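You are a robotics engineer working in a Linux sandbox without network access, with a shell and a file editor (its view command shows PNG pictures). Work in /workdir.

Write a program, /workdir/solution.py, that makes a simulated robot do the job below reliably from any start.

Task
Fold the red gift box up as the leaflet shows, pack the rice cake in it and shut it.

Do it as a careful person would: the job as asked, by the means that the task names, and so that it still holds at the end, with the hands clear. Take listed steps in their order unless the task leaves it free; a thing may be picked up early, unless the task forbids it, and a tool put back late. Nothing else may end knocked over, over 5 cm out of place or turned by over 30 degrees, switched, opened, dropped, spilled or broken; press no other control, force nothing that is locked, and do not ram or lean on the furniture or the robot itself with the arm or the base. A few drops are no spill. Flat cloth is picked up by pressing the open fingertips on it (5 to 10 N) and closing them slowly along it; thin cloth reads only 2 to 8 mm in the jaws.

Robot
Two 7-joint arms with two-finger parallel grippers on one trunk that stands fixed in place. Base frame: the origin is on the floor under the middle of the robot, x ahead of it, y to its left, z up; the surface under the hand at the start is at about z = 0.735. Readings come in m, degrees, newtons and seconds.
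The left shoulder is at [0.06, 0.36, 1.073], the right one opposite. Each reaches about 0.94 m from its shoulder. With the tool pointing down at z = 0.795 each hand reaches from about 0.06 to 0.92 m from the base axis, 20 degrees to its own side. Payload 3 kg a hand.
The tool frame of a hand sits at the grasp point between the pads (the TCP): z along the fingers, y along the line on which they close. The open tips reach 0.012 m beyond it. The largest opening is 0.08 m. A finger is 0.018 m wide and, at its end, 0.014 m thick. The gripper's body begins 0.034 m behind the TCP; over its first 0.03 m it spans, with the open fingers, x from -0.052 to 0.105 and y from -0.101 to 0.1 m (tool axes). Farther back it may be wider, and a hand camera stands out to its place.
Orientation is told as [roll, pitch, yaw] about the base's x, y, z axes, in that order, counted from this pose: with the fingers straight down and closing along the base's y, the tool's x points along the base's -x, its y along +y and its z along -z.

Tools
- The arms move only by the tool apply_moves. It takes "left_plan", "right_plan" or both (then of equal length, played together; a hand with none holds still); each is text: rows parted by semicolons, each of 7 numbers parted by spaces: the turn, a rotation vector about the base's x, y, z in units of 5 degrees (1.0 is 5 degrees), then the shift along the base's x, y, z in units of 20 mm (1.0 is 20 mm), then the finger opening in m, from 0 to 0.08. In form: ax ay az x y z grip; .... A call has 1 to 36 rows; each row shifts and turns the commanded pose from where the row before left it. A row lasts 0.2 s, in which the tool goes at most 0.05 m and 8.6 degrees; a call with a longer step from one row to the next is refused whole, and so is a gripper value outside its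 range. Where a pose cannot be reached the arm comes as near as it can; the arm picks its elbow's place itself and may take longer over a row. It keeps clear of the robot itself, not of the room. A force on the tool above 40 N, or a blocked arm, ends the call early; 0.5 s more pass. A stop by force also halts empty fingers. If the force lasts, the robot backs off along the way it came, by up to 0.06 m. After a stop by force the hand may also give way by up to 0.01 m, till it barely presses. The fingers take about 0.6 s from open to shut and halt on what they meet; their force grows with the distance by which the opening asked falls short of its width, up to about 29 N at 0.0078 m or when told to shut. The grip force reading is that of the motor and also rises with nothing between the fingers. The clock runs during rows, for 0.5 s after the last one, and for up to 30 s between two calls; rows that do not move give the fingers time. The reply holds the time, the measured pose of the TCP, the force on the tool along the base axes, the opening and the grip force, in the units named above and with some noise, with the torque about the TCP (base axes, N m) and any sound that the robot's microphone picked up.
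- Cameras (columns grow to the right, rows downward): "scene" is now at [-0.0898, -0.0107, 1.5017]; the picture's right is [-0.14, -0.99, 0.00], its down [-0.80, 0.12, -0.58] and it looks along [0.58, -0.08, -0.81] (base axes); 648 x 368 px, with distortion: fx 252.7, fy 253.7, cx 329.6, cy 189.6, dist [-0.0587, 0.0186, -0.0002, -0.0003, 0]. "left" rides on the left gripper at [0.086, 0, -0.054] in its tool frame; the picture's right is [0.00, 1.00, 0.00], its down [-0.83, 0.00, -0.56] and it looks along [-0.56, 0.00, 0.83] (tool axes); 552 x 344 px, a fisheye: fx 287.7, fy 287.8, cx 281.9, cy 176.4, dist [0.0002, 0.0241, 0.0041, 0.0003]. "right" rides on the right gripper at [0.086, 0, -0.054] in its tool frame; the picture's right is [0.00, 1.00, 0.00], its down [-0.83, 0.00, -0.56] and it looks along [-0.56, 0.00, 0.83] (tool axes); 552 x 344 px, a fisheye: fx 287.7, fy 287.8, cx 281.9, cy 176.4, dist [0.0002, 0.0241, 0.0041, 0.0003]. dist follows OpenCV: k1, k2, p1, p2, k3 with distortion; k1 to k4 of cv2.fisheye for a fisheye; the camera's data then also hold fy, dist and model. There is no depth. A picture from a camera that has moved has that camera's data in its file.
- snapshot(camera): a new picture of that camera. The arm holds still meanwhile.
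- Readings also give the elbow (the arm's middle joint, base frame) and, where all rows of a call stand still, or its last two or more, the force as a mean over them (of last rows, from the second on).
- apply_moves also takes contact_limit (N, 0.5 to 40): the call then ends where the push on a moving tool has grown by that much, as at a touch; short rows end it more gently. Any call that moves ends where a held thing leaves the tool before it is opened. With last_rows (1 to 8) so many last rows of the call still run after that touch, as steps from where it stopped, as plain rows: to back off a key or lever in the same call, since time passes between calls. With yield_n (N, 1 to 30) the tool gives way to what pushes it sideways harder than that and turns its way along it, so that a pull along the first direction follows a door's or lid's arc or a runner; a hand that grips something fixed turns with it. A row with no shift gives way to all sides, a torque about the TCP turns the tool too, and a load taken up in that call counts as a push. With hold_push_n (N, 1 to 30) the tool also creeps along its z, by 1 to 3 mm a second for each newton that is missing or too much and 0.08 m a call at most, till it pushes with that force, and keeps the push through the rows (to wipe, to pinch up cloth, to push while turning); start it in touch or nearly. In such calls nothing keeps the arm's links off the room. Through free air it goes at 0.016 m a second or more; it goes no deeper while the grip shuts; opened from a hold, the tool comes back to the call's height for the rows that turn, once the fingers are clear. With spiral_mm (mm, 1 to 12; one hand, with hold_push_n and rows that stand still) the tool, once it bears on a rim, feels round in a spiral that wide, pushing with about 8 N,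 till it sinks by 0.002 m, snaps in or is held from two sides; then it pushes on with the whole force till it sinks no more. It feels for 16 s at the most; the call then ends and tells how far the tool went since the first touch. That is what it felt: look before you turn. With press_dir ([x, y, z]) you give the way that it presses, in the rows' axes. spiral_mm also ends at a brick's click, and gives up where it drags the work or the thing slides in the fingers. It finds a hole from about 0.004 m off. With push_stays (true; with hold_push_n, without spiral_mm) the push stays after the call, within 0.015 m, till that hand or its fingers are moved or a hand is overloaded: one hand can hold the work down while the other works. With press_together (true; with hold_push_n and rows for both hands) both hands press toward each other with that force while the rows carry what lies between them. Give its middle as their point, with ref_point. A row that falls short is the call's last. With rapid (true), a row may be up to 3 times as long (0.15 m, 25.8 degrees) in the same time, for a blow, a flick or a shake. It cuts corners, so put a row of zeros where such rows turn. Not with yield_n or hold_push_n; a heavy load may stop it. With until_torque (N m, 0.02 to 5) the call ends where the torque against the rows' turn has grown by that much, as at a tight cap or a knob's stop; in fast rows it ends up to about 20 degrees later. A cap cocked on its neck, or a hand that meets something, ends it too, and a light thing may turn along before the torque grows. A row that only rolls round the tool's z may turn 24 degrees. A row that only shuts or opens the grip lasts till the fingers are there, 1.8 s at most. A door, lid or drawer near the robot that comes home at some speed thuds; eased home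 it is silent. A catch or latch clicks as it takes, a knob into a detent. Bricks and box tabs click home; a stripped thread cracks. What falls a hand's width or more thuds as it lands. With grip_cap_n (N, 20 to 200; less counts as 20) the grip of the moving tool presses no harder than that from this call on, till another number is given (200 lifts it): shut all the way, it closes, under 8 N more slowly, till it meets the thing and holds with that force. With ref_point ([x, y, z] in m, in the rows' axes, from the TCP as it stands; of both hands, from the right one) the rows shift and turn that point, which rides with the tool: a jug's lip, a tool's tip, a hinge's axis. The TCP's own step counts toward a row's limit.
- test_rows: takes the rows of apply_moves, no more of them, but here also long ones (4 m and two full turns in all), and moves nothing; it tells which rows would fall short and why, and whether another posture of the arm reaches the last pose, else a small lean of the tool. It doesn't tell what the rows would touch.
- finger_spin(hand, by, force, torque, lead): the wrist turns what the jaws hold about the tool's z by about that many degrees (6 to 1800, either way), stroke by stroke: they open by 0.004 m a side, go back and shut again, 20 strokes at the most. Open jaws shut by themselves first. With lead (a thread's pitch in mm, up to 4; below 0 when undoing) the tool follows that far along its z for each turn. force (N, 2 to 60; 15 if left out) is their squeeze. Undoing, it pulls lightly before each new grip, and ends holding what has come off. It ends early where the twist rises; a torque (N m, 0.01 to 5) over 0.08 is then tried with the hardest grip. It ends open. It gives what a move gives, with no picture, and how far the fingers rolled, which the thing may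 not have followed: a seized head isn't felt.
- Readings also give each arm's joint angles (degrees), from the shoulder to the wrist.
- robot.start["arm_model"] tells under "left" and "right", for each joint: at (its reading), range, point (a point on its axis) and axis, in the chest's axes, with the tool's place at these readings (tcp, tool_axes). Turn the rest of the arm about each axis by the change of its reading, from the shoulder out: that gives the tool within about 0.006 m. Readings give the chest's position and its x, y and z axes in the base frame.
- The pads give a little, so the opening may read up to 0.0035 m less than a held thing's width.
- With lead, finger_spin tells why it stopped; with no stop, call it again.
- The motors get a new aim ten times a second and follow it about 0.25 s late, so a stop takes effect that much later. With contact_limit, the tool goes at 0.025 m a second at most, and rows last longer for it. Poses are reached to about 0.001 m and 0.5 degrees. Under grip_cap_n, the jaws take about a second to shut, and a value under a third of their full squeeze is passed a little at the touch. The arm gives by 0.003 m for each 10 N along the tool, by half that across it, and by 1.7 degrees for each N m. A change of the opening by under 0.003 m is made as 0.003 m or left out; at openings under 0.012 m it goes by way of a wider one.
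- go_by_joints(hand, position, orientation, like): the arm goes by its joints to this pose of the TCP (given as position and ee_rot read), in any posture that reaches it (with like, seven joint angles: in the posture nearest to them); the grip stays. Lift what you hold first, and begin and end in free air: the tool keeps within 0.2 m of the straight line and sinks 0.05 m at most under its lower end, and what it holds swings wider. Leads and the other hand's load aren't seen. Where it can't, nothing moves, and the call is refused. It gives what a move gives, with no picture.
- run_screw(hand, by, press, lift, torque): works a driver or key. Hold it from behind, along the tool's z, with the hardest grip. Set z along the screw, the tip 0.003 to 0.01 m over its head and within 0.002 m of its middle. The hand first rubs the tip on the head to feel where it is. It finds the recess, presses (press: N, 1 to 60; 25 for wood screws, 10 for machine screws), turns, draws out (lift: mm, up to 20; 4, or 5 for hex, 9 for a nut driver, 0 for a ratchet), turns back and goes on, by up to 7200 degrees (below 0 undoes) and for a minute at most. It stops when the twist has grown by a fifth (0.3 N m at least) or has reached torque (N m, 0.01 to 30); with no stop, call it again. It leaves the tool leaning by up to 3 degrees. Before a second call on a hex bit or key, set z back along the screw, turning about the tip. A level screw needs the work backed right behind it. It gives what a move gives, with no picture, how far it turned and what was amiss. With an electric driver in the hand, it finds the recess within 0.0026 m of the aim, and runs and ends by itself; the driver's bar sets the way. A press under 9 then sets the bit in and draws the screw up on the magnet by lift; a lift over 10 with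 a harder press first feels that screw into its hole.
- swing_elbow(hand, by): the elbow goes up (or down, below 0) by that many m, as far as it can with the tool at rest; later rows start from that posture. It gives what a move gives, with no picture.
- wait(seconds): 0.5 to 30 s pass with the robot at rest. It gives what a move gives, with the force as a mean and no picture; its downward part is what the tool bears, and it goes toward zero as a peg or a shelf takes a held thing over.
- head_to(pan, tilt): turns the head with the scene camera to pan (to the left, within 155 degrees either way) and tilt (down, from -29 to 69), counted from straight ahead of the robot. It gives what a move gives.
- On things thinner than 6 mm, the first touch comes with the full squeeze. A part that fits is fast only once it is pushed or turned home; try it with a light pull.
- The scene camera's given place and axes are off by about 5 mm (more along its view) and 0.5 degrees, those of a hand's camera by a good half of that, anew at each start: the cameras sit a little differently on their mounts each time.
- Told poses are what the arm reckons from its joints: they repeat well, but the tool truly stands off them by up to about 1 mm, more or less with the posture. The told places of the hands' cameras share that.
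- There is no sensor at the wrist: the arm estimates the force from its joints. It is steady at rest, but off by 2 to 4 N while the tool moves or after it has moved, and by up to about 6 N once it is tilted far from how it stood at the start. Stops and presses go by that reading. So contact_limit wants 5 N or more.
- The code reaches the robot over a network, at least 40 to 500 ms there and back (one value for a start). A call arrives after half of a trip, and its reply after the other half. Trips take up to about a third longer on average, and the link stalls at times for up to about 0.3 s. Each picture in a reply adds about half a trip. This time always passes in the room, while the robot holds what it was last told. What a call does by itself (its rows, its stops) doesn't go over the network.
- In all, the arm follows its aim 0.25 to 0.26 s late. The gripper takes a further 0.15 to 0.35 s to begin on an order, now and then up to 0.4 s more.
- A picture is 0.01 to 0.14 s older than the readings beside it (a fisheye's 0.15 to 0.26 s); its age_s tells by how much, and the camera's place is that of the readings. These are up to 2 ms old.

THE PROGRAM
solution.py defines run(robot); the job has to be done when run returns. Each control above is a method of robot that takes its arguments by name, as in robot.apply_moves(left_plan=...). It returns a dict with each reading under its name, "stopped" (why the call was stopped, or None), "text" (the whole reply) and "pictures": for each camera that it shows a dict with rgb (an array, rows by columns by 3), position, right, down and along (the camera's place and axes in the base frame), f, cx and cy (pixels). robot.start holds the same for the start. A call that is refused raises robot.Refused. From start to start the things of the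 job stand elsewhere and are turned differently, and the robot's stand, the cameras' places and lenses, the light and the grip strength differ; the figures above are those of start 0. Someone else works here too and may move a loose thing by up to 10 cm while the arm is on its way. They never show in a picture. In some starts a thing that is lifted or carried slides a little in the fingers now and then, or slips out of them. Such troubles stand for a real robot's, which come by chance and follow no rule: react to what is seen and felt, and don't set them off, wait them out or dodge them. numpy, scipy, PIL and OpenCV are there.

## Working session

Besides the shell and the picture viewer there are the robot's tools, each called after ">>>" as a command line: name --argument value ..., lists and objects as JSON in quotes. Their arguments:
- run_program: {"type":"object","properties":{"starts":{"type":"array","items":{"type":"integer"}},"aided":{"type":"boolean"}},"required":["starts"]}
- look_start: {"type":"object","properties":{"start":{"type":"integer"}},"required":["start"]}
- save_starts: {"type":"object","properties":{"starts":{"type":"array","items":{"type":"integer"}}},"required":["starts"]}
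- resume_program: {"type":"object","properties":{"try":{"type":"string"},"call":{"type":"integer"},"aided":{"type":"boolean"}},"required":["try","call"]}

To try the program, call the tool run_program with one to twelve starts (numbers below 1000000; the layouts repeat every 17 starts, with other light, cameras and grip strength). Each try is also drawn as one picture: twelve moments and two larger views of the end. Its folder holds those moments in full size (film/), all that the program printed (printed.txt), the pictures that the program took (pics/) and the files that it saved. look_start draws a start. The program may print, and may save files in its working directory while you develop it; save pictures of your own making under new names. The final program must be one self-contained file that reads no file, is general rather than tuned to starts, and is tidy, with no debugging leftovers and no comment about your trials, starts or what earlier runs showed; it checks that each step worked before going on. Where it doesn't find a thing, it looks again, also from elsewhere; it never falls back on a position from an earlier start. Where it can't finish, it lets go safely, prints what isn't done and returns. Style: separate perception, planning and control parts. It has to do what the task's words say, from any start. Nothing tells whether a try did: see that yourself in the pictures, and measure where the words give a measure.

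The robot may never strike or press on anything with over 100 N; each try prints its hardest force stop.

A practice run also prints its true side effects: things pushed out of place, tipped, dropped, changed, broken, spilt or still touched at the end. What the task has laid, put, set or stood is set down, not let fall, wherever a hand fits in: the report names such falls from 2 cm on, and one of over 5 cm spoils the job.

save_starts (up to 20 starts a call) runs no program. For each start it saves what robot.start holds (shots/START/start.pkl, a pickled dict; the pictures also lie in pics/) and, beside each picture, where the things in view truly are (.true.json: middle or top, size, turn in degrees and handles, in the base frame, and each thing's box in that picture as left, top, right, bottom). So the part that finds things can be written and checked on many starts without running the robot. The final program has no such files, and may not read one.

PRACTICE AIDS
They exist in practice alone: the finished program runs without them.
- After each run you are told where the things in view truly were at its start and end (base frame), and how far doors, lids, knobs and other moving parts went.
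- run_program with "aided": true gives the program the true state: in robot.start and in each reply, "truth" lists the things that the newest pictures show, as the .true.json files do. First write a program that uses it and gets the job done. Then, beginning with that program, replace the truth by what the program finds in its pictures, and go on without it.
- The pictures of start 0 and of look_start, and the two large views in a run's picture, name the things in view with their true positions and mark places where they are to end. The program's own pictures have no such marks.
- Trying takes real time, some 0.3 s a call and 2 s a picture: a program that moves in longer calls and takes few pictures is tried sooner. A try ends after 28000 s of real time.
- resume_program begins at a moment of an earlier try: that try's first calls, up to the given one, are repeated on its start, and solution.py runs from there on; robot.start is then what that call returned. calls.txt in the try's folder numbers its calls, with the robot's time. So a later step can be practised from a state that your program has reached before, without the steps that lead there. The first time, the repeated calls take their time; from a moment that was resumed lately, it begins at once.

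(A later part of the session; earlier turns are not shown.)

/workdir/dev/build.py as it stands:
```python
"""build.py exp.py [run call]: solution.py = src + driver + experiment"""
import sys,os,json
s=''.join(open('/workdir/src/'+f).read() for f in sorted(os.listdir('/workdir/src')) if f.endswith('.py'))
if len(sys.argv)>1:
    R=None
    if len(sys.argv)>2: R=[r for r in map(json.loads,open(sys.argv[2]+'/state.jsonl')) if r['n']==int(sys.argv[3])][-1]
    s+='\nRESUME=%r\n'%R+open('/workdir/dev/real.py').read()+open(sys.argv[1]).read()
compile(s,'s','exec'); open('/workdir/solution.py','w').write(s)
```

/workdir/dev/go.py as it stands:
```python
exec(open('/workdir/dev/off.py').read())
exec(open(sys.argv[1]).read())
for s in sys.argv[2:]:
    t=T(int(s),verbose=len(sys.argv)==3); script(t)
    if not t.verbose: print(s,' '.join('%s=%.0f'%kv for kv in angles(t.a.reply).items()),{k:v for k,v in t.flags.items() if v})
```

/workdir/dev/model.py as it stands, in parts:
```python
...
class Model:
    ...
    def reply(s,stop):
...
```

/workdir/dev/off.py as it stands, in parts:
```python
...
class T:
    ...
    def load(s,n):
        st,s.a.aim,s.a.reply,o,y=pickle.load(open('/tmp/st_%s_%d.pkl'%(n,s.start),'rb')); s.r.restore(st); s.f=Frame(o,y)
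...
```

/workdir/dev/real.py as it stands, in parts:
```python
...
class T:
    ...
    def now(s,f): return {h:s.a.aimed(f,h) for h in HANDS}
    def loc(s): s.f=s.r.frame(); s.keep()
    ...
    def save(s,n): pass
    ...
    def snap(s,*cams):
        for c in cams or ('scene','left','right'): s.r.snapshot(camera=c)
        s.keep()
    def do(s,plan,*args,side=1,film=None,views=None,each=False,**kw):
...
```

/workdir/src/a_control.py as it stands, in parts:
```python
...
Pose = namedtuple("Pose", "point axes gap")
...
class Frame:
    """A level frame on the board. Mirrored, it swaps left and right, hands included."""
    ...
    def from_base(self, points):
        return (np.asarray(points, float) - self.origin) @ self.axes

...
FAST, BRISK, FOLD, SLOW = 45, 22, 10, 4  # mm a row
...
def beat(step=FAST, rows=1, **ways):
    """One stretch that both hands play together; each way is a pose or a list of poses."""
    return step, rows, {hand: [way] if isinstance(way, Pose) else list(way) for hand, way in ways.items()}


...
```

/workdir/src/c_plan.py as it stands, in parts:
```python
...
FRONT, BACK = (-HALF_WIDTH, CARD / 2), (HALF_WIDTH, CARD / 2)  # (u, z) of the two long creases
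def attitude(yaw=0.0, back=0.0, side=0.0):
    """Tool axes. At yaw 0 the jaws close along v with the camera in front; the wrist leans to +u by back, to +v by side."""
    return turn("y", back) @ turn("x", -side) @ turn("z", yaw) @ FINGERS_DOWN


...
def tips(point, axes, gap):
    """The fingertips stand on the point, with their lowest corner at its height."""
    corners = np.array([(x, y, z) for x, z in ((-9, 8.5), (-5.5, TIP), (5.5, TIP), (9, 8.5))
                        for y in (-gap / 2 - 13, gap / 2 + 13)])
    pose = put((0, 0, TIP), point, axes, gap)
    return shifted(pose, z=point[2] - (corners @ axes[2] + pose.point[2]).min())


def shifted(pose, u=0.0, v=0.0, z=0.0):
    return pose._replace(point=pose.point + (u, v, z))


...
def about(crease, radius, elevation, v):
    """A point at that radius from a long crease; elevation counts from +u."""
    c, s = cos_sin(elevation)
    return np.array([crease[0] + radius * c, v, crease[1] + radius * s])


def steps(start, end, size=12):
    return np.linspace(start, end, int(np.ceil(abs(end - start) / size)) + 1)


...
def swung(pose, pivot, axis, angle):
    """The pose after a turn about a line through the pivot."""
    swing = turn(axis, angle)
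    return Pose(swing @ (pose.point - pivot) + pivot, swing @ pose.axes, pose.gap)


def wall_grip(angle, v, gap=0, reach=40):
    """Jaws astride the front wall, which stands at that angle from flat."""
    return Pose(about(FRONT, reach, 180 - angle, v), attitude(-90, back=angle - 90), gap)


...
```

View /workdir/start0/pics/000_scene.png

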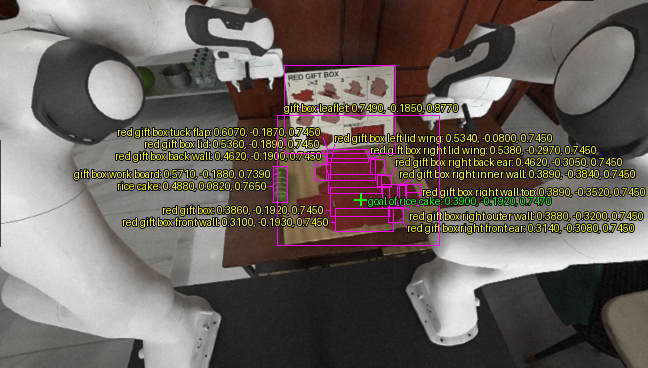

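```bash
cd /workdir; grep -n -A14 "def fold_ear" dev/c_plan_old.py; cat dev/kin.py; time python3 dev/go.py dev/r5.py 1
```

```text
134:def fold_ear(end, wall, slant):
135-    """The pad of the outer finger meets the ear's free edge aslant and sweeps it round."""
136-    def pusher(fold, along):
137-        return pad(-1, ear_point(end, wall, fold, along, np.interp(fold, (0, 90), (32, 24))) - (0, 0, 9), attitude(end * slant), 40)
138-    c, s = cos_sin(slant)
139-    start = shifted(pusher(0, 40), u=end * 12 * s, v=-12 * c)
140-    arc = [pusher(fold, np.interp(fold, (20, 70), (40, 30))) for fold in steps(0, 120, 15)]
141-    return [beat(right=at_height(start, 95)), beat(BRISK, right=start), beat(FOLD, right=arc), beat(),
142-            beat(BRISK, right=arc[::-1][:5] + [shifted(arc[3], u=end * 4, v=-4)]), beat(right=at_height(arc[3], 95))]
143-
144-
145-def carry(now, u, v, yaw):
146-    return [beat(BRISK, left=shifted(swung(now["left"], np.zeros(3), "z", yaw), u, v))]
147-
148-
import numpy as np, pickle
from scipy.spatial.transform import Rotation as Rot
D=pickle.load(open('/workdir/shots/1/start.pkl','rb'))
CH=np.array(D['chest position'])
class Arm:
    def __init__(s,h):
        m=D['arm_model'][h]; s.h=h
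        s.at=np.radians(m['at']); s.rng=np.radians(m['range']); s.pt=np.array(m['point'])+CH
        s.ax=np.array(m['axis']); s.ax/=np.linalg.norm(s.ax,axis=1)[:,None]
        s.tcp=np.array(m['tcp'])+CH; s.Rt=np.array(m['tool_axes']).T
    def fk(s,q):
        R=np.eye(3);t=np.zeros(3);P=[];A=[]
        for i in range(7):
            P.append(R@s.pt[i]+t);A.append(R@s.ax[i])
            a=s.ax[i];d=q[i]-s.at[i];K=np.array([[0,-a[2],a[1]],[a[2],0,-a[0]],[-a[1],a[0],0]])
            Ri=np.eye(3)+np.sin(d)*K+(1-np.cos(d))*K@K
            t=R@(s.pt[i]-Ri@s.pt[i])+t;R=R@Ri
        return R@s.tcp+t,R@s.Rt,np.array(P),np.array(A)
    def ik(s,p,R,q,it=60):
        q=q.copy()
        for _ in range(it):
            pp,RR,P,A=s.fk(q)
            e=np.r_[p-pp,0.3*Rot.from_matrix(R@RR.T).as_rotvec()]
            if np.linalg.norm(e)<1e-5: break
            J=np.vstack([np.cross(A,pp-P).T,0.3*A.T])
            dq=J.T@np.linalg.solve(J@J.T+1e-5*np.eye(6),e)
            q=np.clip(q+dq*min(1,0.2/np.abs(dq).max()),s.rng[:,0],s.rng[:,1])
        return q,np.linalg.norm(e)
if __name__=='__main__':
    np.set_printoptions(precision=0,suppress=True,linewidth=200)
    R0=np.diag([-1.,1,-1]);a=Arm('right')
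    ry=lambda d:Rot.from_euler('y',d,degrees=True).as_matrix()
    rz=lambda d:Rot.from_euler('z',d,degrees=True).as_matrix()
    for p in [(0.33,-0.11,0.76),(0.27,-0.25,0.76),(0.42,-0.2,0.76)]:
        q,_=a.ik(np.array(p),rz(90)@R0,a.at)
        print(p)
        for t in range(0,61,15):
            q,e=a.ik(np.array(p),ry(-t)@rz(90)@R0,q);print('  ',t,np.degrees(q),round(e,4))
slide_forward t=6 d[-40.  -0.] y0.1 t0 |  | Ltip-/board=6 Ltip-/lw=2 Rtip+/board=6 Rtip+/rw=3
ease_back_crease t=17 d[3. 1.] y-0.7 t0 | B=18 | B/Rtip+=11 F/Ltip+=2 F/Ltip-=10 Rtip+/floor=13 Rtip-/rbe=9 Rtip-/ro=11
fold_front_wall t=23 d[6. 1.] y-1.8 t0 | F=64 B=18 | !arms=1 F/Ltip-=9 Rtip+/floor=13 Rtip-/ro=14
fold_back_wall t=34 d[-10.  -1.] y-2.8 t0 | F=61 B=61 | Ltip+/li=12 Ltip-/li=10 Rshank+/T=3 Rshank-/T=4 Rtip+/T=3 Rtip+/floor=13 Rtip-/ro=12 floor/lbe=2 floor/rbe=1 lbe/lo=1 rbe/ro=1
take_front_wall t=38 d[ 0. -0.] y-0.0 t0 | F=62 B=61 | F/Ltip+=32 F/Ltip-=32 Ltip+/li=2 Ltip-/li=2
carry t=39 d[49. -0.] y-0.0 t0 | F=62 B=60 | F/Ltip+=32 F/Ltip-=32
fold_ear t=45 d[0. 1.] y0.3 t0 | F=62 B=62 rbe=64 | !arms=-42 F/Ltip+=33 F/Ltip-=33 Rbody/rw=2 Rtip-/rbe=5
fold_ear t=51 d[-0.  1.] y0.1 t0 | F=62 B=62 rfe=70 rbe=62 | !arms=-70 F/Ltip+=33 F/Ltip-=32 Rtip-/rfe=4
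raise_side t=58 d[-0.  1.] y-0.0 t0 | F=62 B=61 rfe=70 rbe=65 ro=44 | !arms=15 F/Ltip+=32 F/Ltip-=33 Rtip-/ri=4 rbe/ro=2 rfe/ro=1
take_lid t=63 d[ 0. -0.] y0.0 t0 | F=62 B=58 rfe=67 rbe=62 ro=43 | F/Ltip+=32 F/Ltip-=32 Lid/Rtip+=26 Lid/Rtip-=26 Rtip+/rw=6 Rtip-/rw=6
let_go_front t=66 d[ 0. -0.] y0.0 t1 | F=61 B=59 rfe=67 rbe=62 ro=42 | F/Ltip+=32 F/Ltip-=32 Lid/Rtip+=26 Lid/Rtip-=26 Rtip+/rw=6 Rtip-/rw=6
fold_ear t=72 d[-2. -2.] y0.6 t2 | F=63 B=59 lfe=63 rfe=67 rbe=62 ro=42 | Lid/Rtip+=29 Lid/Rtip-=31 Ltip+/lfe=4 Rtip+/rw=9 Rtip-/rw=6
fold_ear t=79 d[-3. -2.] y0.7 t3 | F=61 B=59 lfe=61 lbe=69 rfe=67 rbe=62 ro=42 | Lbody/lw=2 Lid/Rtip+=29 Lid/Rtip-=32 Ltip+/lbe=5 Rtip+/rw=7 Rtip-/rw=5
set_gap t=80 d[-2. -2.] y0.9 t0 | F=61 B=60 lfe=61 lbe=69 rfe=67 rbe=62 ro=42 | Lid/Rtip+=25 Lid/Rtip-=27 Rtip+/rw=7 Rtip-/rw=5
retake_lid t=81 d[ 0. -0.] y0.0 t2 | F=61 B=60 lfe=61 lbe=68 rfe=67 rbe=62 ro=42 | Lid/Rtip+=26 Lid/Rtip-=26 Rtip+/rw=6 Rtip-/rw=6
raise_side t=88 d[-1. -1.] y0.4 t1 | F=60 B=59 lfe=64 lbe=70 lo=44 rfe=67 rbe=62 ro=42 | Lid/Rtip+=29 Lid/Rtip-=30 Ltip+/li=3 Ltip-/li=1 Rtip+/rw=8 Rtip-/rw=6 lbe/lo=1 lfe/lo=2
swing_lid t=90 d[-7. -0.] y0.0 t1 | F=61 B=80 Lid=7 lfe=62 lbe=73 lo=40 rfe=67 rbe=71 ro=36 | Lid/Rtip+=30 Lid/Rtip-=30 Rtip+/rw=6 Rtip-/rw=6 lbe/lo=1 rbe/ro=2
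bar_side.0 t=94 d[-0.  0.] y0.0 t1 | F=61 B=81 Lid=6 lfe=61 lbe=74 lo=40 rfe=67 rbe=72 ro=37 | Lid/Rtip+=30 Lid/Rtip-=30 Rtip+/rw=2 Rtip-/rw=2 lbe/lo=1 rbe/ro=1
bar_side.1 t=96 d[-0. -0.] y0.1 t1 | F=60 B=81 Lid=6 lfe=78 lbe=84 lo=70 lt=7 li=4 rfe=67 rbe=72 ro=37 | Lbody/li=2 Lid/Rtip+=30 Lid/Rtip-=30 Rtip+/rw=2 Rtip-/rw=2 lbe/lo=1 lfe/lo=1 rbe/ro=1
bar_side.2 t=97 d[-1. -0.] y0.7 t1 | F=60 B=81 Lid=6 lfe=85 lbe=87 lo=82 lt=8 li=5 rfe=67 rbe=73 ro=38 | Lbody/li=2 Lid/Rtip+=30 Lid/Rtip-=30 Rtip+/rw=5 Rtip-/rw=2 lbe/lo=1 lfe/lo=1 rbe/ro=1
bar_side.3 t=99 d[-1. -1.] y0.7 t1 | F=60 B=81 Lid=6 lfe=90 lbe=90 lo=90 lt=12 li=8 rfe=67 rbe=73 ro=38 | Lbody/li=2 Lid/Rtip+=29 Lid/Rtip-=30 Rtip+/rw=5 Rtip-/rw=2 lbe/lo=1 lfe/lo=1 rbe/ro=1
bar_side.4 t=101 d[11. -1.] y-1.3 t0 | F=79 B=87 lfe=90 lbe=90 lo=91 lt=17 li=11 rfe=68 rbe=79 ro=32 | F/Lshank+=5 F/Ltip+=4 Lbody/li=4 Lid/Rtip+=33 Lid/Rtip-=30 Rtip+/rw=6 Rtip-/rw=6 lbe/lo=2 lfe/lo=2 rbe/ro=4 rfe/ro=1
bar_side.5 t=102 d[11. -1.] y-1.3 t0 | F=81 B=88 lfe=90 lbe=90 lo=90 lt=42 li=12 rfe=70 rbe=80 ro=32 | F/Lshank+=4 F/Ltip+=4 Lbody/li=5 Lid/Rtip+=32 Lid/Rtip-=27 Rtip+/rw=2 Rtip-/rw=6 lbe/lo=2 lfe/lo=2 rbe/ro=3 rfe/ro=1
bar_side.6 t=104 d[12. -1.] y-1.1 t0 | F=80 B=88 lfe=90 lbe=90 lo=91 lt=85 li=4 rfe=70 rbe=81 ro=34 | !q6l=1 !reachl=22 F/Lshank+=4 Lbody/li=8 Lbody/lt=10 Lid/Rtip+=32 Lid/Rtip-=27 Rtip+/rw=2 Rtip-/rw=6 lbe/lo=4 lfe/lo=3 lfe/lt=4 rbe/ro=3 rfe/ro=1
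bar_side.7 t=105 d[12. -1.] y-1.1 t0 | F=80 B=89 lfe=90 lbe=90 lo=91 lt=85 li=4 rfe=70 rbe=81 ro=34 | !q6l=1 !reachl=15 F/Lshank+=2 Lbody/li=8 Lbody/lt=8 Lid/Rtip+=32 Lid/Rtip-=27 Rtip+/rw=2 Rtip-/rw=3 lbe/lo=3 lfe/lo=2 lfe/lt=4 rbe/ro=2 rfe/ro=1
let_go_lid t=106 d[ 0. -0.] y0.1 t0 | F=80 B=82 lfe=90 lbe=90 lo=90 lt=85 li=4 rfe=71 rbe=72 ro=34 | !q6l=1 !reachl=13 F/Lshank+=2 Lbody/li=9 Lbody/lt=8 Lid/Rtip+=32 Lid/Rtip-=27 Rtip+/rw=2 Rtip-/rw=3 lbe/lo=3 lbe/lt=2 lfe/lo=2 lfe/lt=4 rbe/ro=2 rfe/ro=1
roll_side.0 t=110 d[ 1. -0.] y0.1 t0 | F=80 B=80 lfe=89 lbe=89 lo=90 lt=86 li=5 rfe=72 rbe=71 ro=36 | !q6l=1 !reachl=12 F/Lshank+=2 Lbody/li=9 Lbody/lt=11 lbe/lo=1 lbe/lt=4 lfe/lo=1 lfe/lt=3 rfe/ro=1
roll_side.1 t=112 d[ 1. -0.] y0.1 t0 | F=80 B=78 lfe=89 lbe=89 lo=90 lt=86 li=5 rfe=87 rbe=87 ro=83 rt=8 ri=5 | !q6l=1 !reachl=10 F/Lshank+=2 Lbody/li=10 Lbody/lt=11 Rshank+/ri=5 Rtip+/ri=1 lbe/lo=1 lbe/lt=6 lfe/lo=1 lfe/lt=3 rbe/ro=2 rfe/ro=1
roll_side.2 t=115 d[2. 0.] y0.4 t0 | F=80 B=78 lfe=89 lbe=89 lo=89 lt=86 li=5 rfe=90 rbe=90 ro=91 rt=81 ri=13 | !arms=-35 !q6l=1 !reachl=10 F/Lshank+=1 Lbody/li=10 Lbody/lt=12 Rtip+/ri=4 lbe/lo=1 lbe/lt=7 lfe/lo=1 lfe/lt=3 rbe/ro=4 rbe/rt=6 rfe/ro=3 rfe/rt=3
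roll_side.3 t=116 d[2. 0.] y0.4 t0 | F=80 B=78 lfe=89 lbe=89 lo=89 lt=86 li=5 rfe=89 rbe=88 ro=88 rt=87 ri=18 | !arms=-46 !q6l=1 !reachl=10 F/Lshank+=1 Lbody/li=10 Lbody/lt=11 Rtip+/ri=4 lbe/lo=1 lbe/lt=6 lfe/lo=1 lfe/lt=3 rbe/ri=3 rbe/ro=1 rbe/rt=4 rfe/ri=1 rfe/ro=1 rfe/rt=2
roll_side.4 t=118 d[2. 0.] y0.4 t0 | F=80 B=78 lfe=89 lbe=89 lo=89 lt=86 li=5 rfe=89 rbe=88 ro=88 rt=87 ri=54 | !arms=-89 !q6l=1 !reachl=10 F/Lshank+=1 Lbody/li=10 Lbody/lt=12 Rtip+/ri=5 lbe/lo=1 lbe/lt=6 lfe/lo=1 lfe/lt=3 rbe/ri=3 rbe/ro=1 rbe/rt=9 rfe/ri=2 rfe/ro=1 rfe/rt=4
latch_side t=120 d[ 2. -0.] y0.2 t0 | F=80 B=78 lfe=89 lbe=89 lo=88 lt=87 li=6 rfe=89 rbe=89 ro=90 rt=90 ri=91 | !arms=-99 !q6l=1 !reachl=10 F/Lshank+=1 Lbody/li=10 Lbody/lt=13 Rbody/rt=8 Rtip+/ri=5 Rtip-/ro=5 lbe/lo=1 lbe/lt=5 lfe/lo=1 lfe/lt=3 rbe/ri=4 rbe/ro=2 rbe/rt=29 rfe/ri=3 rfe/ro=2 rfe/rt=13
leave_side t=122 d[ 2. -0.] y0.2 t0 | F=80 B=78 lfe=89 lbe=89 lo=88 lt=87 li=6 rfe=89 rbe=89 ro=89 rt=89 ri=90 | !arms=-96 !q6l=1 !reachl=10 F/Lshank+=1 Lbody/li=10 Lbody/lt=12 lbe/lo=1 lbe/lt=5 lfe/lo=1 lfe/lt=2 rbe/ro=1 rbe/rt=13 rfe/ro=1 rfe/rt=6
take_lid t=127 d[ 1. -1.] y-0.6 t0 | F=80 B=78 lfe=88 lbe=88 lo=87 lt=87 li=6 rfe=89 rbe=89 ro=89 rt=89 ri=90 | !q6l=1 !reachl=10 F/Lshank+=4 Lbody/li=10 Lbody/lt=12 Lid/Rtip+=31 Lid/Rtip-=28 Rtip+/rw=2 Rtip-/rw=5 lbe/li=1 lbe/lo=1 lbe/lt=4 lfe/li=0 lfe/lo=1 lfe/lt=2 rbe/ro=1 rbe/rt=12 rfe/ro=1 rfe/rt=6
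lift_bar t=129 d[-1. -0.] y0.0 t0 | F=79 B=79 lfe=76 lbe=76 lo=48 lt=47 rfe=89 rbe=89 ro=89 rt=89 ri=90 | !q6l=1 !q7l=1 !reachl=8 F/Lshank+=1 Lbody/li=9 Lbody/lt=12 Lid/Rtip+=31 Lid/Rtip-=29 Rtip+/rw=6 Rtip-/rw=6 lbe/li=1 lbe/lo=1 lbe/lt=3 lfe/lo=1 lfe/lt=1 rbe/ro=1 rbe/rt=9 rfe/ro=1 rfe/rt=7
roll_side.0 t=133 d[-0.  0.] y-0.0 t0 | F=79 B=79 lfe=76 lbe=76 lo=48 lt=46 rfe=89 rbe=89 ro=89 rt=89 ri=90 | !q5l=1 !q6l=1 !reachl=18 Lid/Rtip+=26 Lid/Rtip-=26 Rtip+/rw=6 Rtip-/rw=6 lfe/lo=0 rbe/ro=1 rbe/rt=9 rfe/ro=1 rfe/rt=8
roll_side.1 t=135 d[-0. -0.] y0.1 t0 | F=78 B=79 lfe=80 lbe=81 lo=61 lt=52 li=3 rfe=89 rbe=89 ro=89 rt=89 ri=90 | !q6l=1 !reachl=12 Lid/Rtip+=26 Lid/Rtip-=27 Ltip-/li=0 Rtip+/rw=6 Rtip-/rw=6 lbe/lo=1 lfe/lo=1 rbe/ro=1 rbe/rt=8 rfe/ro=1 rfe/rt=9
roll_side.2 t=137 d[-0. -0.] y0.1 t0 | F=78 B=79 lfe=87 lbe=87 lo=82 lt=86 li=15 rfe=89 rbe=89 ro=89 rt=89 ri=90 | !q6l=1 !reachl=12 Lid/Rtip+=26 Lid/Rtip-=27 Ltip-/li=3 Rtip+/rw=6 Rtip-/rw=5 lbe/li=1 lbe/lo=1 lfe/li=2 lfe/lo=1 rbe/ri=0 rbe/ro=1 rbe/rt=8 rfe/ro=1 rfe/rt=11
roll_side.3 t=139 d[-0.  0.] y-0.1 t0 | F=77 B=79 lfe=87 lbe=87 lo=82 lt=80 li=31 rfe=89 rbe=89 ro=89 rt=89 ri=90 | !q6l=1 !reachl=9 Lid/Rtip+=30 Lid/Rtip-=28 Ltip-/li=6 Rtip+/rw=6 Rtip-/rw=6 lbe/li=7 lbe/lo=1 lfe/li=4 lfe/lo=1 rbe/ri=0 rbe/ro=1 rbe/rt=8 rfe/ro=1 rfe/rt=12
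roll_side.4 t=140 d[-0.  0.] y-0.0 t0 | F=77 B=79 lfe=88 lbe=88 lo=88 lt=85 li=57 rfe=89 rbe=89 ro=89 rt=89 ri=90 | !q6l=1 !reachl=59 Lid/Rtip+=26 Lid/Rtip-=26 Ltip-/li=5 Rtip+/rw=6 Rtip-/rw=6 lbe/li=8 lbe/lo=1 lbe/lt=2 lfe/li=4 lfe/lo=1 lfe/lt=3 rbe/ri=0 rbe/ro=1 rbe/rt=8 rfe/ro=1 rfe/rt=12
latch_side t=143 d[ 0. -0.] y-0.0 t0 | F=77 B=79 lfe=89 lbe=89 lo=90 lt=90 li=91 rfe=89 rbe=89 ro=89 rt=89 ri=90 | !q5l=1 !reachl=56 Lbody/lt=10 Lid/Rtip+=30 Lid/Rtip-=30 Ltip+/lo=6 Ltip-/li=8 Rtip+/rw=6 Rtip-/rw=6 lbe/li=3 lbe/lo=3 lbe/lt=18 lfe/li=3 lfe/lo=3 lfe/lt=33 rbe/ri=0 rbe/ro=1 rbe/rt=8 rfe/ro=1 rfe/rt=12
leave_side t=145 d[1. 0.] y-0.0 t0 | F=77 B=79 lfe=89 lbe=89 lo=89 lt=89 li=90 rfe=89 rbe=89 ro=89 rt=89 ri=90 | !q5l=1 !reachl=106 Lid/Rtip+=27 Lid/Rtip-=26 Rtip+/rw=6 Rtip-/rw=6 lbe/lo=1 lbe/lt=8 lfe/lo=1 lfe/lt=15 rbe/ri=0 rbe/ro=1 rbe/rt=7 rfe/ro=1 rfe/rt=12
fold_wing t=152 d[-0. -1.] y0.2 t0 | F=78 B=79 lfe=89 lbe=89 lw=57 lo=89 lt=89 li=90 rfe=89 rbe=89 ro=89 rt=89 ri=90 | !q2l=1 !q5l=1 !q6l=1 !reachl=213 Lid/Rtip+=29 Lid/Rtip-=33 Ltip+/lw=6 Rtip+/rw=10 Rtip-/rw=6 lbe/li=0 lbe/lo=1 lbe/lt=7 lfe/lo=1 lfe/lt=13 rbe/ri=0 rbe/ro=1 rbe/rt=6 rfe/ro=1 rfe/rt=12
fold_tuck t=158 d[-1. -1.] y0.3 t0 | F=78 B=80 T=49 lfe=89 lbe=89 lw=55 lo=89 lt=89 li=90 rfe=89 rbe=89 ro=89 rt=89 ri=90 | !Lblack/Rcam=2 !arms=12 !q6l=1 !reachl=347 Lid/Rtip+=29 Lid/Rtip-=39 Ltip+/T=34 Rshank-/T=25 Rtip+/rw=10 Rtip-/rw=5 lbe/li=0 lbe/lo=1 lbe/lt=6 lfe/lo=1 lfe/lt=11 rbe/ro=1 rbe/rt=6 rfe/ro=1 rfe/rt=11
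hold_side t=162 d[ 2. -1.] y-0.3 t0 | F=78 B=80 T=47 lfe=89 lbe=89 lw=45 lo=89 lt=90 li=91 rfe=89 rbe=89 ro=89 rt=89 ri=90 | !q5l=1 !q6l=1 !reachl=227 Lblack/lw=26 Lid/Rtip+=33 Lid/Rtip-=32 Ltip+/lo=34 Ltip-/li=34 Rtip+/rw=6 Rtip-/rw=6 lbe/li=6 lbe/lo=2 lbe/lt=7 lfe/li=6 lfe/lo=2 lfe/lt=12 rbe/ro=1 rbe/rt=6 rfe/ro=1 rfe/rt=10
lid_back t=164 d[ 1. -0.] y-0.3 t1 | F=78 B=79 Lid=-22 T=47 lfe=89 lbe=89 lw=53 lo=89 lt=90 li=91 rfe=89 rbe=89 ro=89 rt=89 ri=90 | !q5l=1 !reachl=51 Lblack/lw=1 Lid/Rtip+=31 Lid/Rtip-=30 Ltip+/lo=34 Ltip-/li=33 Rtip+/rw=3 Rtip-/rw=2 lbe/li=6 lbe/lo=2 lbe/lt=8 lfe/li=5 lfe/lo=2 lfe/lt=12 rbe/ro=1 rbe/rt=6 rfe/ro=1 rfe/rt=9
lid_back t=166 d[1. 0.] y-0.3 t1 | F=79 B=79 Lid=-47 T=47 lfe=89 lbe=89 lw=54 lo=89 lt=90 li=91 rfe=89 rbe=89 ro=89 rt=89 ri=90 | !q5l=1 !reachl=51 Lid/Rtip+=30 Lid/Rtip-=30 Ltip+/lo=35 Ltip-/li=34 Rtip+/rw=3 Rtip-/rw=2 lbe/li=6 lbe/lo=2 lbe/lt=10 lfe/li=6 lfe/lo=2 lfe/lt=11 rbe/ro=1 rbe/rt=8 rfe/ro=1 rfe/rt=9
set_gap t=167 d[ 3. -1.] y0.2 t1 | F=79 B=79 Lid=-21 T=47 lfe=89 lbe=89 lw=54 lo=89 lt=90 li=91 rfe=89 rbe=89 ro=89 rt=89 ri=90 | !q5l=1 !reachl=51 Lid/Rtip+=30 Lid/Rtip-=29 Ltip+/lo=34 Ltip-/li=34 Rshank-/T=1 Rtip+/rw=3 Rtip-/rw=2 lbe/li=6 lbe/lo=2 lbe/lt=11 lfe/li=6 lfe/lo=2 lfe/lt=11 rbe/ro=1 rbe/rt=8 rfe/ro=1 rfe/rt=8
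real	0m30.414s
user	0m26.909s
sys	0m0.132s
```

```bash
cd /workdir; cat runs/028_start2/printed.txt | cut -c1-260; ls runs/028_start2 runs/028_start2/pics
```

```text
1 slide_forward.4 t=6 d[-43.   0.] y0 t0 |  | l[ 1.  2. -1.] g4 r[ 1. -0.  0.] g4 
5 ease_back_crease.8 t=18 d[2. 2.] y0 t0 | B=12 | l[2. 0. 0.] g24 r[-7. -4. 29.] g76 
6 fold_front_wall.3 t=23 d[6. 2.] y-1 t0 | F=61 B=12 | l[2. 0. 1.] g24 r[-2. -3. 26.] g76 
10 fold_back_wall.8 t=37 d[-3.  1.] y-1 t0 | F=61 B=62 | l[-1.  2. 21.] g46 r[-0. -0.  1.] g76 
12 take_front_wall.2 t=42 d[0. 0.] y0 t0 | F=61 B=61 | l[2. 0. 1.] g3 r[-0. -0.  1.] g76 
13 carry.0 t=43 d[80. -0.] y0 t0 | F=62 B=61 | l[0. 0. 0.] g3 r[-0. -0.  1.] g76 
16 fold_ear.5 t=50 d[0. 0.] y0 t0 | F=62 B=54 rbe=65 | l[ 1. -0.  1.] g3 r[ 0. -0.  0.] g40 
17 fold_ear.5 t=56 d[0. 0.] y0 t0 | F=62 B=54 rfe=70 rbe=65 | l[ 3. -0.  0.] g3 r[ 1. -1. -0.] g40 
18 raise_side.6 t=63 d[ 0. -1.] y0 t0 | F=62 B=54 rfe=70 rbe=65 ro=44 | l[1. 0. 2.] g3 r[ 0. -1.  1.] g44 
20 take_lid.2 t=70 d[-1. -0.] y0 t0 | F=62 B=59 rfe=70 rbe=65 ro=44 | l[ 0. -0.  1.] g3 r[ 0. -1.  1.] g3 
22 let_go_front.1 t=74 d[-1.  1.] y0 t0 | F=62 B=58 rfe=70 rbe=65 ro=44 | l[ 1.  0. -1.] g40 r[2. 0. 2.] g3 
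26 fold_ear.5 t=80 d[-3. -2.] y1 t0 | F=62 B=56 lbe=70 rfe=70 rbe=65 ro=44 | l[ 4. -1. -0.] g40 r[ 1. -0.  1.] g3 
27 fold_ear.5 t=87 d[-3. -3.] y1 t1 | F=57 B=57 lfe=61 lbe=70 rfe=70 rbe=65 ro=44 | l[3. 0. 0.] g40 r[-0. -0.  2.] g3 
28 raise_side.6 t=94 d[-2. -3.] y1 t0 | F=57 B=57 lfe=61 lbe=70 lo=43 lt=5 rfe=70 rbe=65 ro=44 | l[ 2. -1.  0.] g44 r[ 2. -0.  2.] g3 
29 swing_lid.0 t=96 d[-7. -1.] y0 t0 | F=57 B=81 Lid=7 lfe=61 lbe=70 lo=33 lt=5 rfe=70 rbe=66 ro=28 | l[ 2. -1.  1.] g44 r[ 1. -0.  2.] g3 
33 bar_side.3 t=103 d[ 0. -1.] y0 t0 | F=55 B=82 Lid=6 lfe=90 lbe=90 lo=90 lt=13 li=6 rfe=70 rbe=66 ro=26 | l[-1.  1.  1.] g0 r[ 1. -1.  1.] g3 
34 bar_side.4 t=105 d[ 6. -1.] y-1 t0 | F=84 B=85 Lid=4 lfe=90 lbe=90 lo=90 lt=14 li=8 rfe=70 rbe=65 ro=26 | l[-4.  4. 12.] g0 r[ 2. -3.  2.] g3 
35 bar_side.7 t=106 d[ 8. -2.] y-1 t1 | F=83 B=86 lfe=90 lbe=90 lo=90 lt=16 li=9 rfe=70 rbe=64 ro=26 | l[0. 1. 4.] g0 r[ 2. -3.  1.] g3  TROUBLE stopped in row 3 (left hand): the force on the tool passed its limit at 46 N (the readings are from after the stop)
runs/028_start2:
calls.txt
film
film.png
log.jsonl
pics
printed.txt
solution.py
state.jsonl

runs/028_start2/pics:
000_left.json
000_left.png
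000_right.json
000_right.png
000_scene.json
000_scene.png
003_left.json
003_left.png
004_right.json
004_right.png
010_left.json
010_left.png
011_right.json
011_right.png
015_right.json
015_right.png
019_left.json
019_left.png
020_right.json
020_right.png
027_right.json
027_right.png
030_right.json
030_right.png
032_scene.json
032_scene.png
033_left.json
033_left.png
034_right.json
034_right.png
042_scene.json
042_scene.png
043_left.json
043_left.png
044_right.json
044_right.png
049_scene.json
049_scene.png
050_left.json
050_left.png
051_right.json
051_right.png
```

```bash
cd /workdir; cat > /tmp/q.py <<'E'
import json,pickle,numpy as np
np.set_printoptions(precision=2,suppress=True,linewidth=200)
D=pickle.load(open('shots/1/start.pkl','rb'))
for h in ('left','right'):
    m=D['arm_model'][h]; print(h); 
    for i in range(7): print(m['at'][i],m['range'][i],np.array(m['point'][i]),np.array(m['axis'][i]))
np.set_printoptions(precision=0)
for run in ('028_start1','028_start2'):
  for l in open('runs/%s/log.jsonl'%run):
    r=json.loads(l)
    if r['call']=='apply_moves': print(r['n'],np.array(r['left_joint angles']),np.array(r['left_elbow'])*1000,np.array(r['right_joint angles']),np.array(r['right_elbow'])*1000)
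E
python3 /tmp/q.py; cat runs/028_start2/calls.txt | cut -c1-150 | head -5
```

```text
left
7.5 [-164.0, 164.0] [0.06 0.36 0.  ] [ 0.  0. -1.]
-1.2 [-99.0, 99.0] [0.06 0.36 0.  ] [0.13 0.99 0.  ]
2.39 [-164.0, 164.0] [0.05 0.36 0.32] [ 0.02 -0.   -1.  ]
118.8 [6.0, 174.0] [0.13 0.35 0.32] [0.17 0.99 0.  ]
-0.01 [-164.0, 164.0] [0.51 0.28 0.21] [-0.87  0.15  0.46]
62.34 [-33.0, 179.0] [0.51 0.28 0.21] [0.17 0.99 0.  ]
9.95 [-209.0, 119.0] [0.59 0.27 0.11] [-0. -0.  1.]
right
6.34 [-164.0, 164.0] [ 0.06 -0.36  0.  ] [0. 0. 1.]
-6.58 [-99.0, 99.0] [ 0.06 -0.36  0.  ] [-0.11  0.99  0.  ]
4.66 [-164.0, 164.0] [ 0.02 -0.36  0.31] [-0.11 -0.01  0.99]
125.58 [6.0, 174.0] [ 0.1  -0.35  0.32] [-0.19  0.98 -0.01]
0.63 [-164.0, 164.0] [ 0.47 -0.28  0.21] [ 0.86  0.16 -0.48]
61.01 [-33.0, 179.0] [ 0.47 -0.28  0.21] [-0.18  0.98  0.  ]
10.6 [-209.0, 119.0] [ 0.56 -0.26  0.1 ] [-0.  0. -1.]
1 [ 24.  38.   8. 115. -32.  20. -32.] [ 292.  246. 1272.] [ 13.  30.   1. 132. -29.   8. -47.] [ 282. -307. 1307.]
4 [ 74.  23.  -9. 137. -77.  26.  48.] [ 128.  175. 1334.] [ 14.  31.   6. 126.   9.  52.  13.] [ 282. -294. 1303.]
5 [ 73.  28. -10. 136. -74.  20.  46.] [ 138.  154. 1314.] [ 15.  25.   8. 137.  11.  46.  14.] [ 259. -294. 1324.]
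6 [ 73.  17.  -9. 139. -72.  28.  41.] [ 123.  200. 1351.] [ 15.  25.   8. 137.  11.  46.  14.] [ 259. -295. 1324.]
9 [-12.  37.  28. 146. -68.  -8. -14.] [ 310.  374. 1283.] [ 22.  10.  11. 125.   9.  60.  30.] [ 180. -294. 1369.]
10 [-12.  36.  28. 146. -68.  -8. -14.] [ 309.  372. 1283.] [ 20.  14.  10. 113.   7.  68.  28.] [ 202. -293. 1359.]
12 [ 22.  27.  31. 140. -98.  34.  50.] [ 234.  242. 1323.] [  9. -19.  -0. 158.  -0.  41.  10.] [  38. -364. 1399.]
13 [ 20.  29.  29. 136. -98.  32.  45.] [ 249.  248. 1315.] [  9. -19.  -0. 158.  -0.  41.  10.] [  37. -364. 1399.]
16 [ 20.  29.  29. 136. -99.  32.  45.] [ 249.  248. 1315.] [ 22.   7.   2. 152.  -1.  21. -19.] [ 172. -313. 1376.]
17 [ 20.  29.  29. 136. -99.  32.  45.] [ 249.  248. 1315.] [ 27.   2.   0. 160.  -1.  18.  65.] [ 144. -317. 1386.]
18 [ 20.  29.  29. 136. -99.  32.  45.] [ 249.  248. 1315.] [ 14.  -2.  -3. 159.  59.  31. -41.] [ 128. -348. 1392.]
20 [ 20.  29.  29. 136. -99.  32.  45.] [ 249.  248. 1315.] [ 10.  28.  -5. 121.  61.  71.  71.] [ 276. -327. 1315.]
22 [  2.  -9.  30. 153.   8.  35. -22.] [  79.  319. 1396.] [ 10.  28.  -5. 121.  61.  71.  71.] [ 276. -327. 1315.]
26 [ 13.  21.  26. 132. -19.  30.   7.] [ 232.  284. 1340.] [ 10.  28.  -4. 121.  61.  72.  71.] [ 277. -328. 1315.]
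27 [ 27.  15.  16. 140. -10.  26.  84.] [ 192.  267. 1357.] [ 10.  28.  -5. 121.  61.  72.  71.] [ 277. -327. 1315.]
28 [-40.  21.  70. 152.  28.  10.  -2.] [ 217.  389. 1358.] [ 10.  28.  -4. 121.  61.  72.  71.] [ 277. -328. 1315.]
29 [-39.  21.  69. 152.  28.  10.  -2.] [ 218.  389. 1358.] [ 13.   9.  -1. 145.  81.  50.  37.] [ 189. -331. 1372.]
33 [ 24.  18.  26. 155.   7.  -0. -50.] [ 200.  257. 1350.] [ 13.   9.  -1. 145.  80.  50.  37.] [ 189. -331. 1372.]
34 [ 22.  20.  24. 149.   5.   4. -53.] [ 216.  262. 1343.] [ 13.   9.  -1. 145.  80.  50.  37.] [ 189. -331. 1372.]
35 [ 34.  19.  14. 148.   4.   6. -49.] [ 197.  244. 1346.] [ 13.   9.  -1. 145.  80.  50.  37.] [ 189. -331. 1372.]
1 [ 24.  29.   3. 131. -38.  11. -27.] [ 265.  264. 1308.] [ 24.  27.  -2. 136. -34.   7. -34.] [ 260. -273. 1316.]
4 [ 74.  15.  -6. 149. -85.  28.  59.] [ 114.  207. 1357.] [ 19.  28.  11. 132.  13.  48.  19.] [ 264. -272. 1312.]
5 [ 74.  22.  -8. 147. -87.  21.  63.] [ 123.  177. 1336.] [ 20.  24.  14. 141.  16.  42.  19.] [ 242. -271. 1329.]
6 [ 73.   9.  -6. 152. -79.  29.  51.] [ 105.  239. 1373.] [ 20.  24.  13. 141.  17.  42.  20.] [ 243. -272. 1329.]
9 [ -24.   38.   36.  142. -151.   -5.   65.] [ 305.  417. 1282.] [ 27.  10.  15. 126.  11.  58.  36.] [ 168. -280. 1371.]
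10 [ -24.   38.   36.  142. -151.   -5.   65.] [ 305.  417. 1282.] [ 25.  13.  14. 115.   9.  66.  35.] [ 187. -279. 1363.]
12 [  10.   22.   43.  153. -107.   37.   60.] [ 222.  274. 1343.] [ 18. -26.   3. 164.   2.  42.  20.] [  -2. -375. 1393.]
13 [   6.   26.   38.  146. -109.   33.   51.] [ 249.  289. 1330.] [ 18. -26.   3. 164.   2.  42.  20.] [  -2. -375. 1393.]
16 [   6.   26.   38.  146. -109.   33.   51.] [ 248.  289. 1330.] [ 27.   9.   5. 150.  -2.  22.  -9.] [ 172. -296. 1373.]
17 [   6.   26.   38.  146. -109.   33.   51.] [ 248.  289. 1330.] [ 34.   4.   2. 157.  -1.  19.  74.] [ 145. -299. 1382.]
18 [   6.   26.   37.  146. -109.   33.   51.] [ 248.  289. 1330.] [ 18.  -3.   5. 160.  68.  27. -38.] [ 122. -332. 1392.]
20 [   6.   26.   37.  146. -109.   33.   51.] [ 248.  289. 1330.] [ 12.  26.   2. 123.  65.  66.  73.] [ 269. -314. 1320.]
22 [ 16. -16.   9. 161.   5.  35. -27.] [  48.  349. 1399.] [ 12.  26.   2. 123.  65.  66.  73.] [ 269. -314. 1319.]
26 [ 22.  13.  14. 144.  -8.  24.  -6.] [ 192.  287. 1363.] [ 12.  26.   2. 123.  65.  66.  73.] [ 269. -314. 1319.]
27 [ 34.   8.   6. 151.  -2.  21.  75.] [ 160.  283. 1374.] [ 12.  26.   2. 123.  65.  66.  73.] [ 270. -314. 1319.]
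28 [  3.   2.  25. 154.  66.  26. -35.] [ 143.  321. 1386.] [ 12.  26.   2. 124.  65.  65.  72.] [ 269. -314. 1320.]
29 [  3.   2.  25. 154.  65.  26. -35.] [ 143.  321. 1386.] [ 16.   9.   7. 145.  89.  44.  37.] [ 184. -315. 1372.]
33 [  26.   14.   32.  158.   65.   -0. -100.] [ 171.  258. 1363.] [ 16.   9.   7. 145.  88.  44.  38.] [ 184. -316. 1372.]
34 [ 29.  15.  21. 155.  52.   3. -94.] [ 180.  258. 1359.] [ 16.   9.   7. 145.  88.  44.  37.] [ 183. -316. 1372.]
35 [ 40.  14.  11. 156.  41.   4. -82.] [ 169.  248. 1360.] [ 15.   9.   7. 145.  89.  44.  37.] [ 183. -316. 1373.]
1 5.7 s apply_moves
2 6.0 s snapshot
3 6.6 s snapshot
4 14.8 s apply_moves
5 17.7 s apply_moves
```

View /workdir/runs/028_start2/film.png

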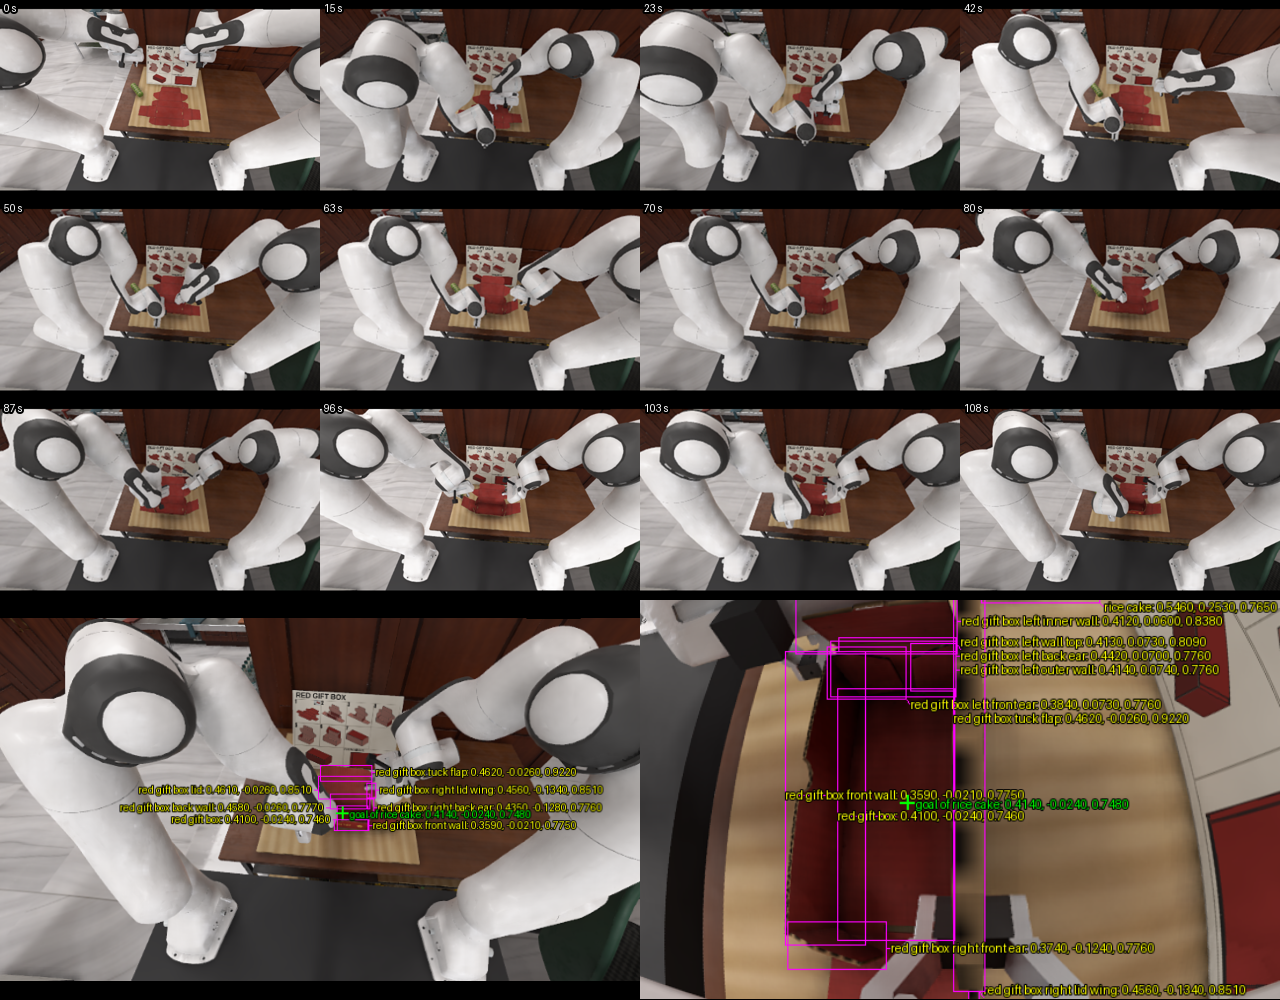

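```bash
cd /workdir; python3 - <<'E'
import re
s=open('dev/real.py').read()
s=s.replace("import json\n","import json\ndef print(*a): open('out.txt','a').write(' '.join(map(str,a))+'\\n')\n",1)
open('dev/real.py','w').write(s)
E
cat > dev/r7.py <<'E'
def lid_back(now,wall,angle):
    return [beat(FOLD,left=[swung(now['left'],about(BACK,59,wall,0),'y',a) for a in steps(0,angle)[1:]])]
def go(*beats): 
    def go(): return list(beats)
    return go
def body(t):
    t.do(slide_forward,40); t.loc(); t.snap('left','right')
    t.do(ease_back_crease); t.do(fold_front_wall); t.loc(); t.snap('left','right'); t.do(fold_back_wall); t.loc(); t.snap('right')
    t.do(take_front_wall,62,70); t.loc()
    t.do(carry,np.clip(450-t.f0.origin[0],-10,60)-t.f0.from_base(t.f.origin)[0],0,0); t.loc(); t.snap('left','right'); t.save('walls')
    t.do(fold_ear,1,60); t.do(fold_ear,-1,62); t.do(raise_side,224,4); t.loc(); t.snap('right')
    t.do(take_lid,58,side=-1); t.do(let_go_front); t.loc(); t.snap('left','right'); t.save('lid')
    t.do(fold_ear,-1,62,side=-1); t.do(fold_ear,1,59,side=-1)
    t.do(set_gap,'left',30,side=-1); t.loc(); t.snap('left','right'); t.do(retake_lid,58,side=-1)
    t.do(raise_side,98,6.5,side=-1)
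    t.do(swing_lid,30,side=-1); t.loc(); t.snap(); t.save('swung')
    t.do(bar_side,side=-1,each=[5,6]); t.loc(); t.snap('left','right')
    t.do(let_go_lid,side=-1)
    t.do(roll_side,each=[3]); t.do(latch_side); t.do(leave_side); t.snap('right')
    t.do(take_lid,80,side=-1); t.do(lift_bar,side=-1); t.loc(); t.snap('left','right'); t.save('half')
    t.do(roll_side,side=-1,each=[3]); t.do(latch_side,side=-1); t.loc(); t.snap(); t.save('body')
def quick(t):
    c=t.r.things['rice cake']; print(c); f=t.f
    t.f=Frame(np.array(c['centre'])*1000,c['yaw'])
    P=lambda z,g:Pose(np.array([0,0,z],float),attitude(),g)
    t.do(go(beat(left=P(120,70)))); t.snap('left'); t.do(go(beat(BRISK,left=P(6,70))))
    def rd(): R=t.a.reply; print('   gap %.2f grip %.2f'%(R['left_finger_gap']*1000,R['left_grip_force']),R['left_force'],t.r.things['rice cake'])
    for g in (55,49,46,43,40):
        t.do(go(beat(left=P(6,g)),beat(rows=3))); rd()
        if t.a.reply['left_grip_force']>4.5: break
    t.snap('left')
    t.do(go(beat(FOLD,left=P(50,g)),beat(rows=4))); rd(); t.snap('left')
    t.do(go(beat(left=P(150,g)),beat(left=P(50,g)),beat(rows=2))); rd()
    t.do(go(beat(FOLD,left=P(6,g)),beat(left=P(6,70)),beat(left=P(150,70)))); rd(); t.f=f
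    t.do(slide_forward,40); t.loc(); t.do(ease_back_crease); t.do(fold_front_wall); t.loc()
    W=lambda a,g:wall_grip(a,40,g,reach=40)._replace(axes=attitude(-90,back=-25))
    def press(a): return tips(about(FRONT,48,180-a,30)+(3*np.sin(np.radians(a)),0,1.5),attitude(-90,back=-10,side=10),0)
    for low in (30,0):
        t.do(go(beat(left=[shifted(press(80),u=-40,z=70),shifted(press(90),z=30)]),beat(BRISK,left=press(90)),beat(FOLD,left=[press(a) for a in steps(80,low)]),beat(rows=3)))
        t.do(go(beat(BRISK,left=[press(a) for a in steps(low,90)]),beat(left=shifted(press(90),z=40)),beat(rows=2)))
def script(t):
    if abs(t.f.origin[1]+192)<2: return quick(t)
    body(t)
    t.do(set_gap,'right',0,side=-1)
    t.do(lid_back,80,25,side=-1); t.do(lid_back,80,25,side=-1); t.do(lid_back,80,-25,side=-1); t.do(set_gap,'left',76,side=-1); t.snap('scene','right')
E
python3 dev/build.py dev/r7.py
```

```text
(no output)
```

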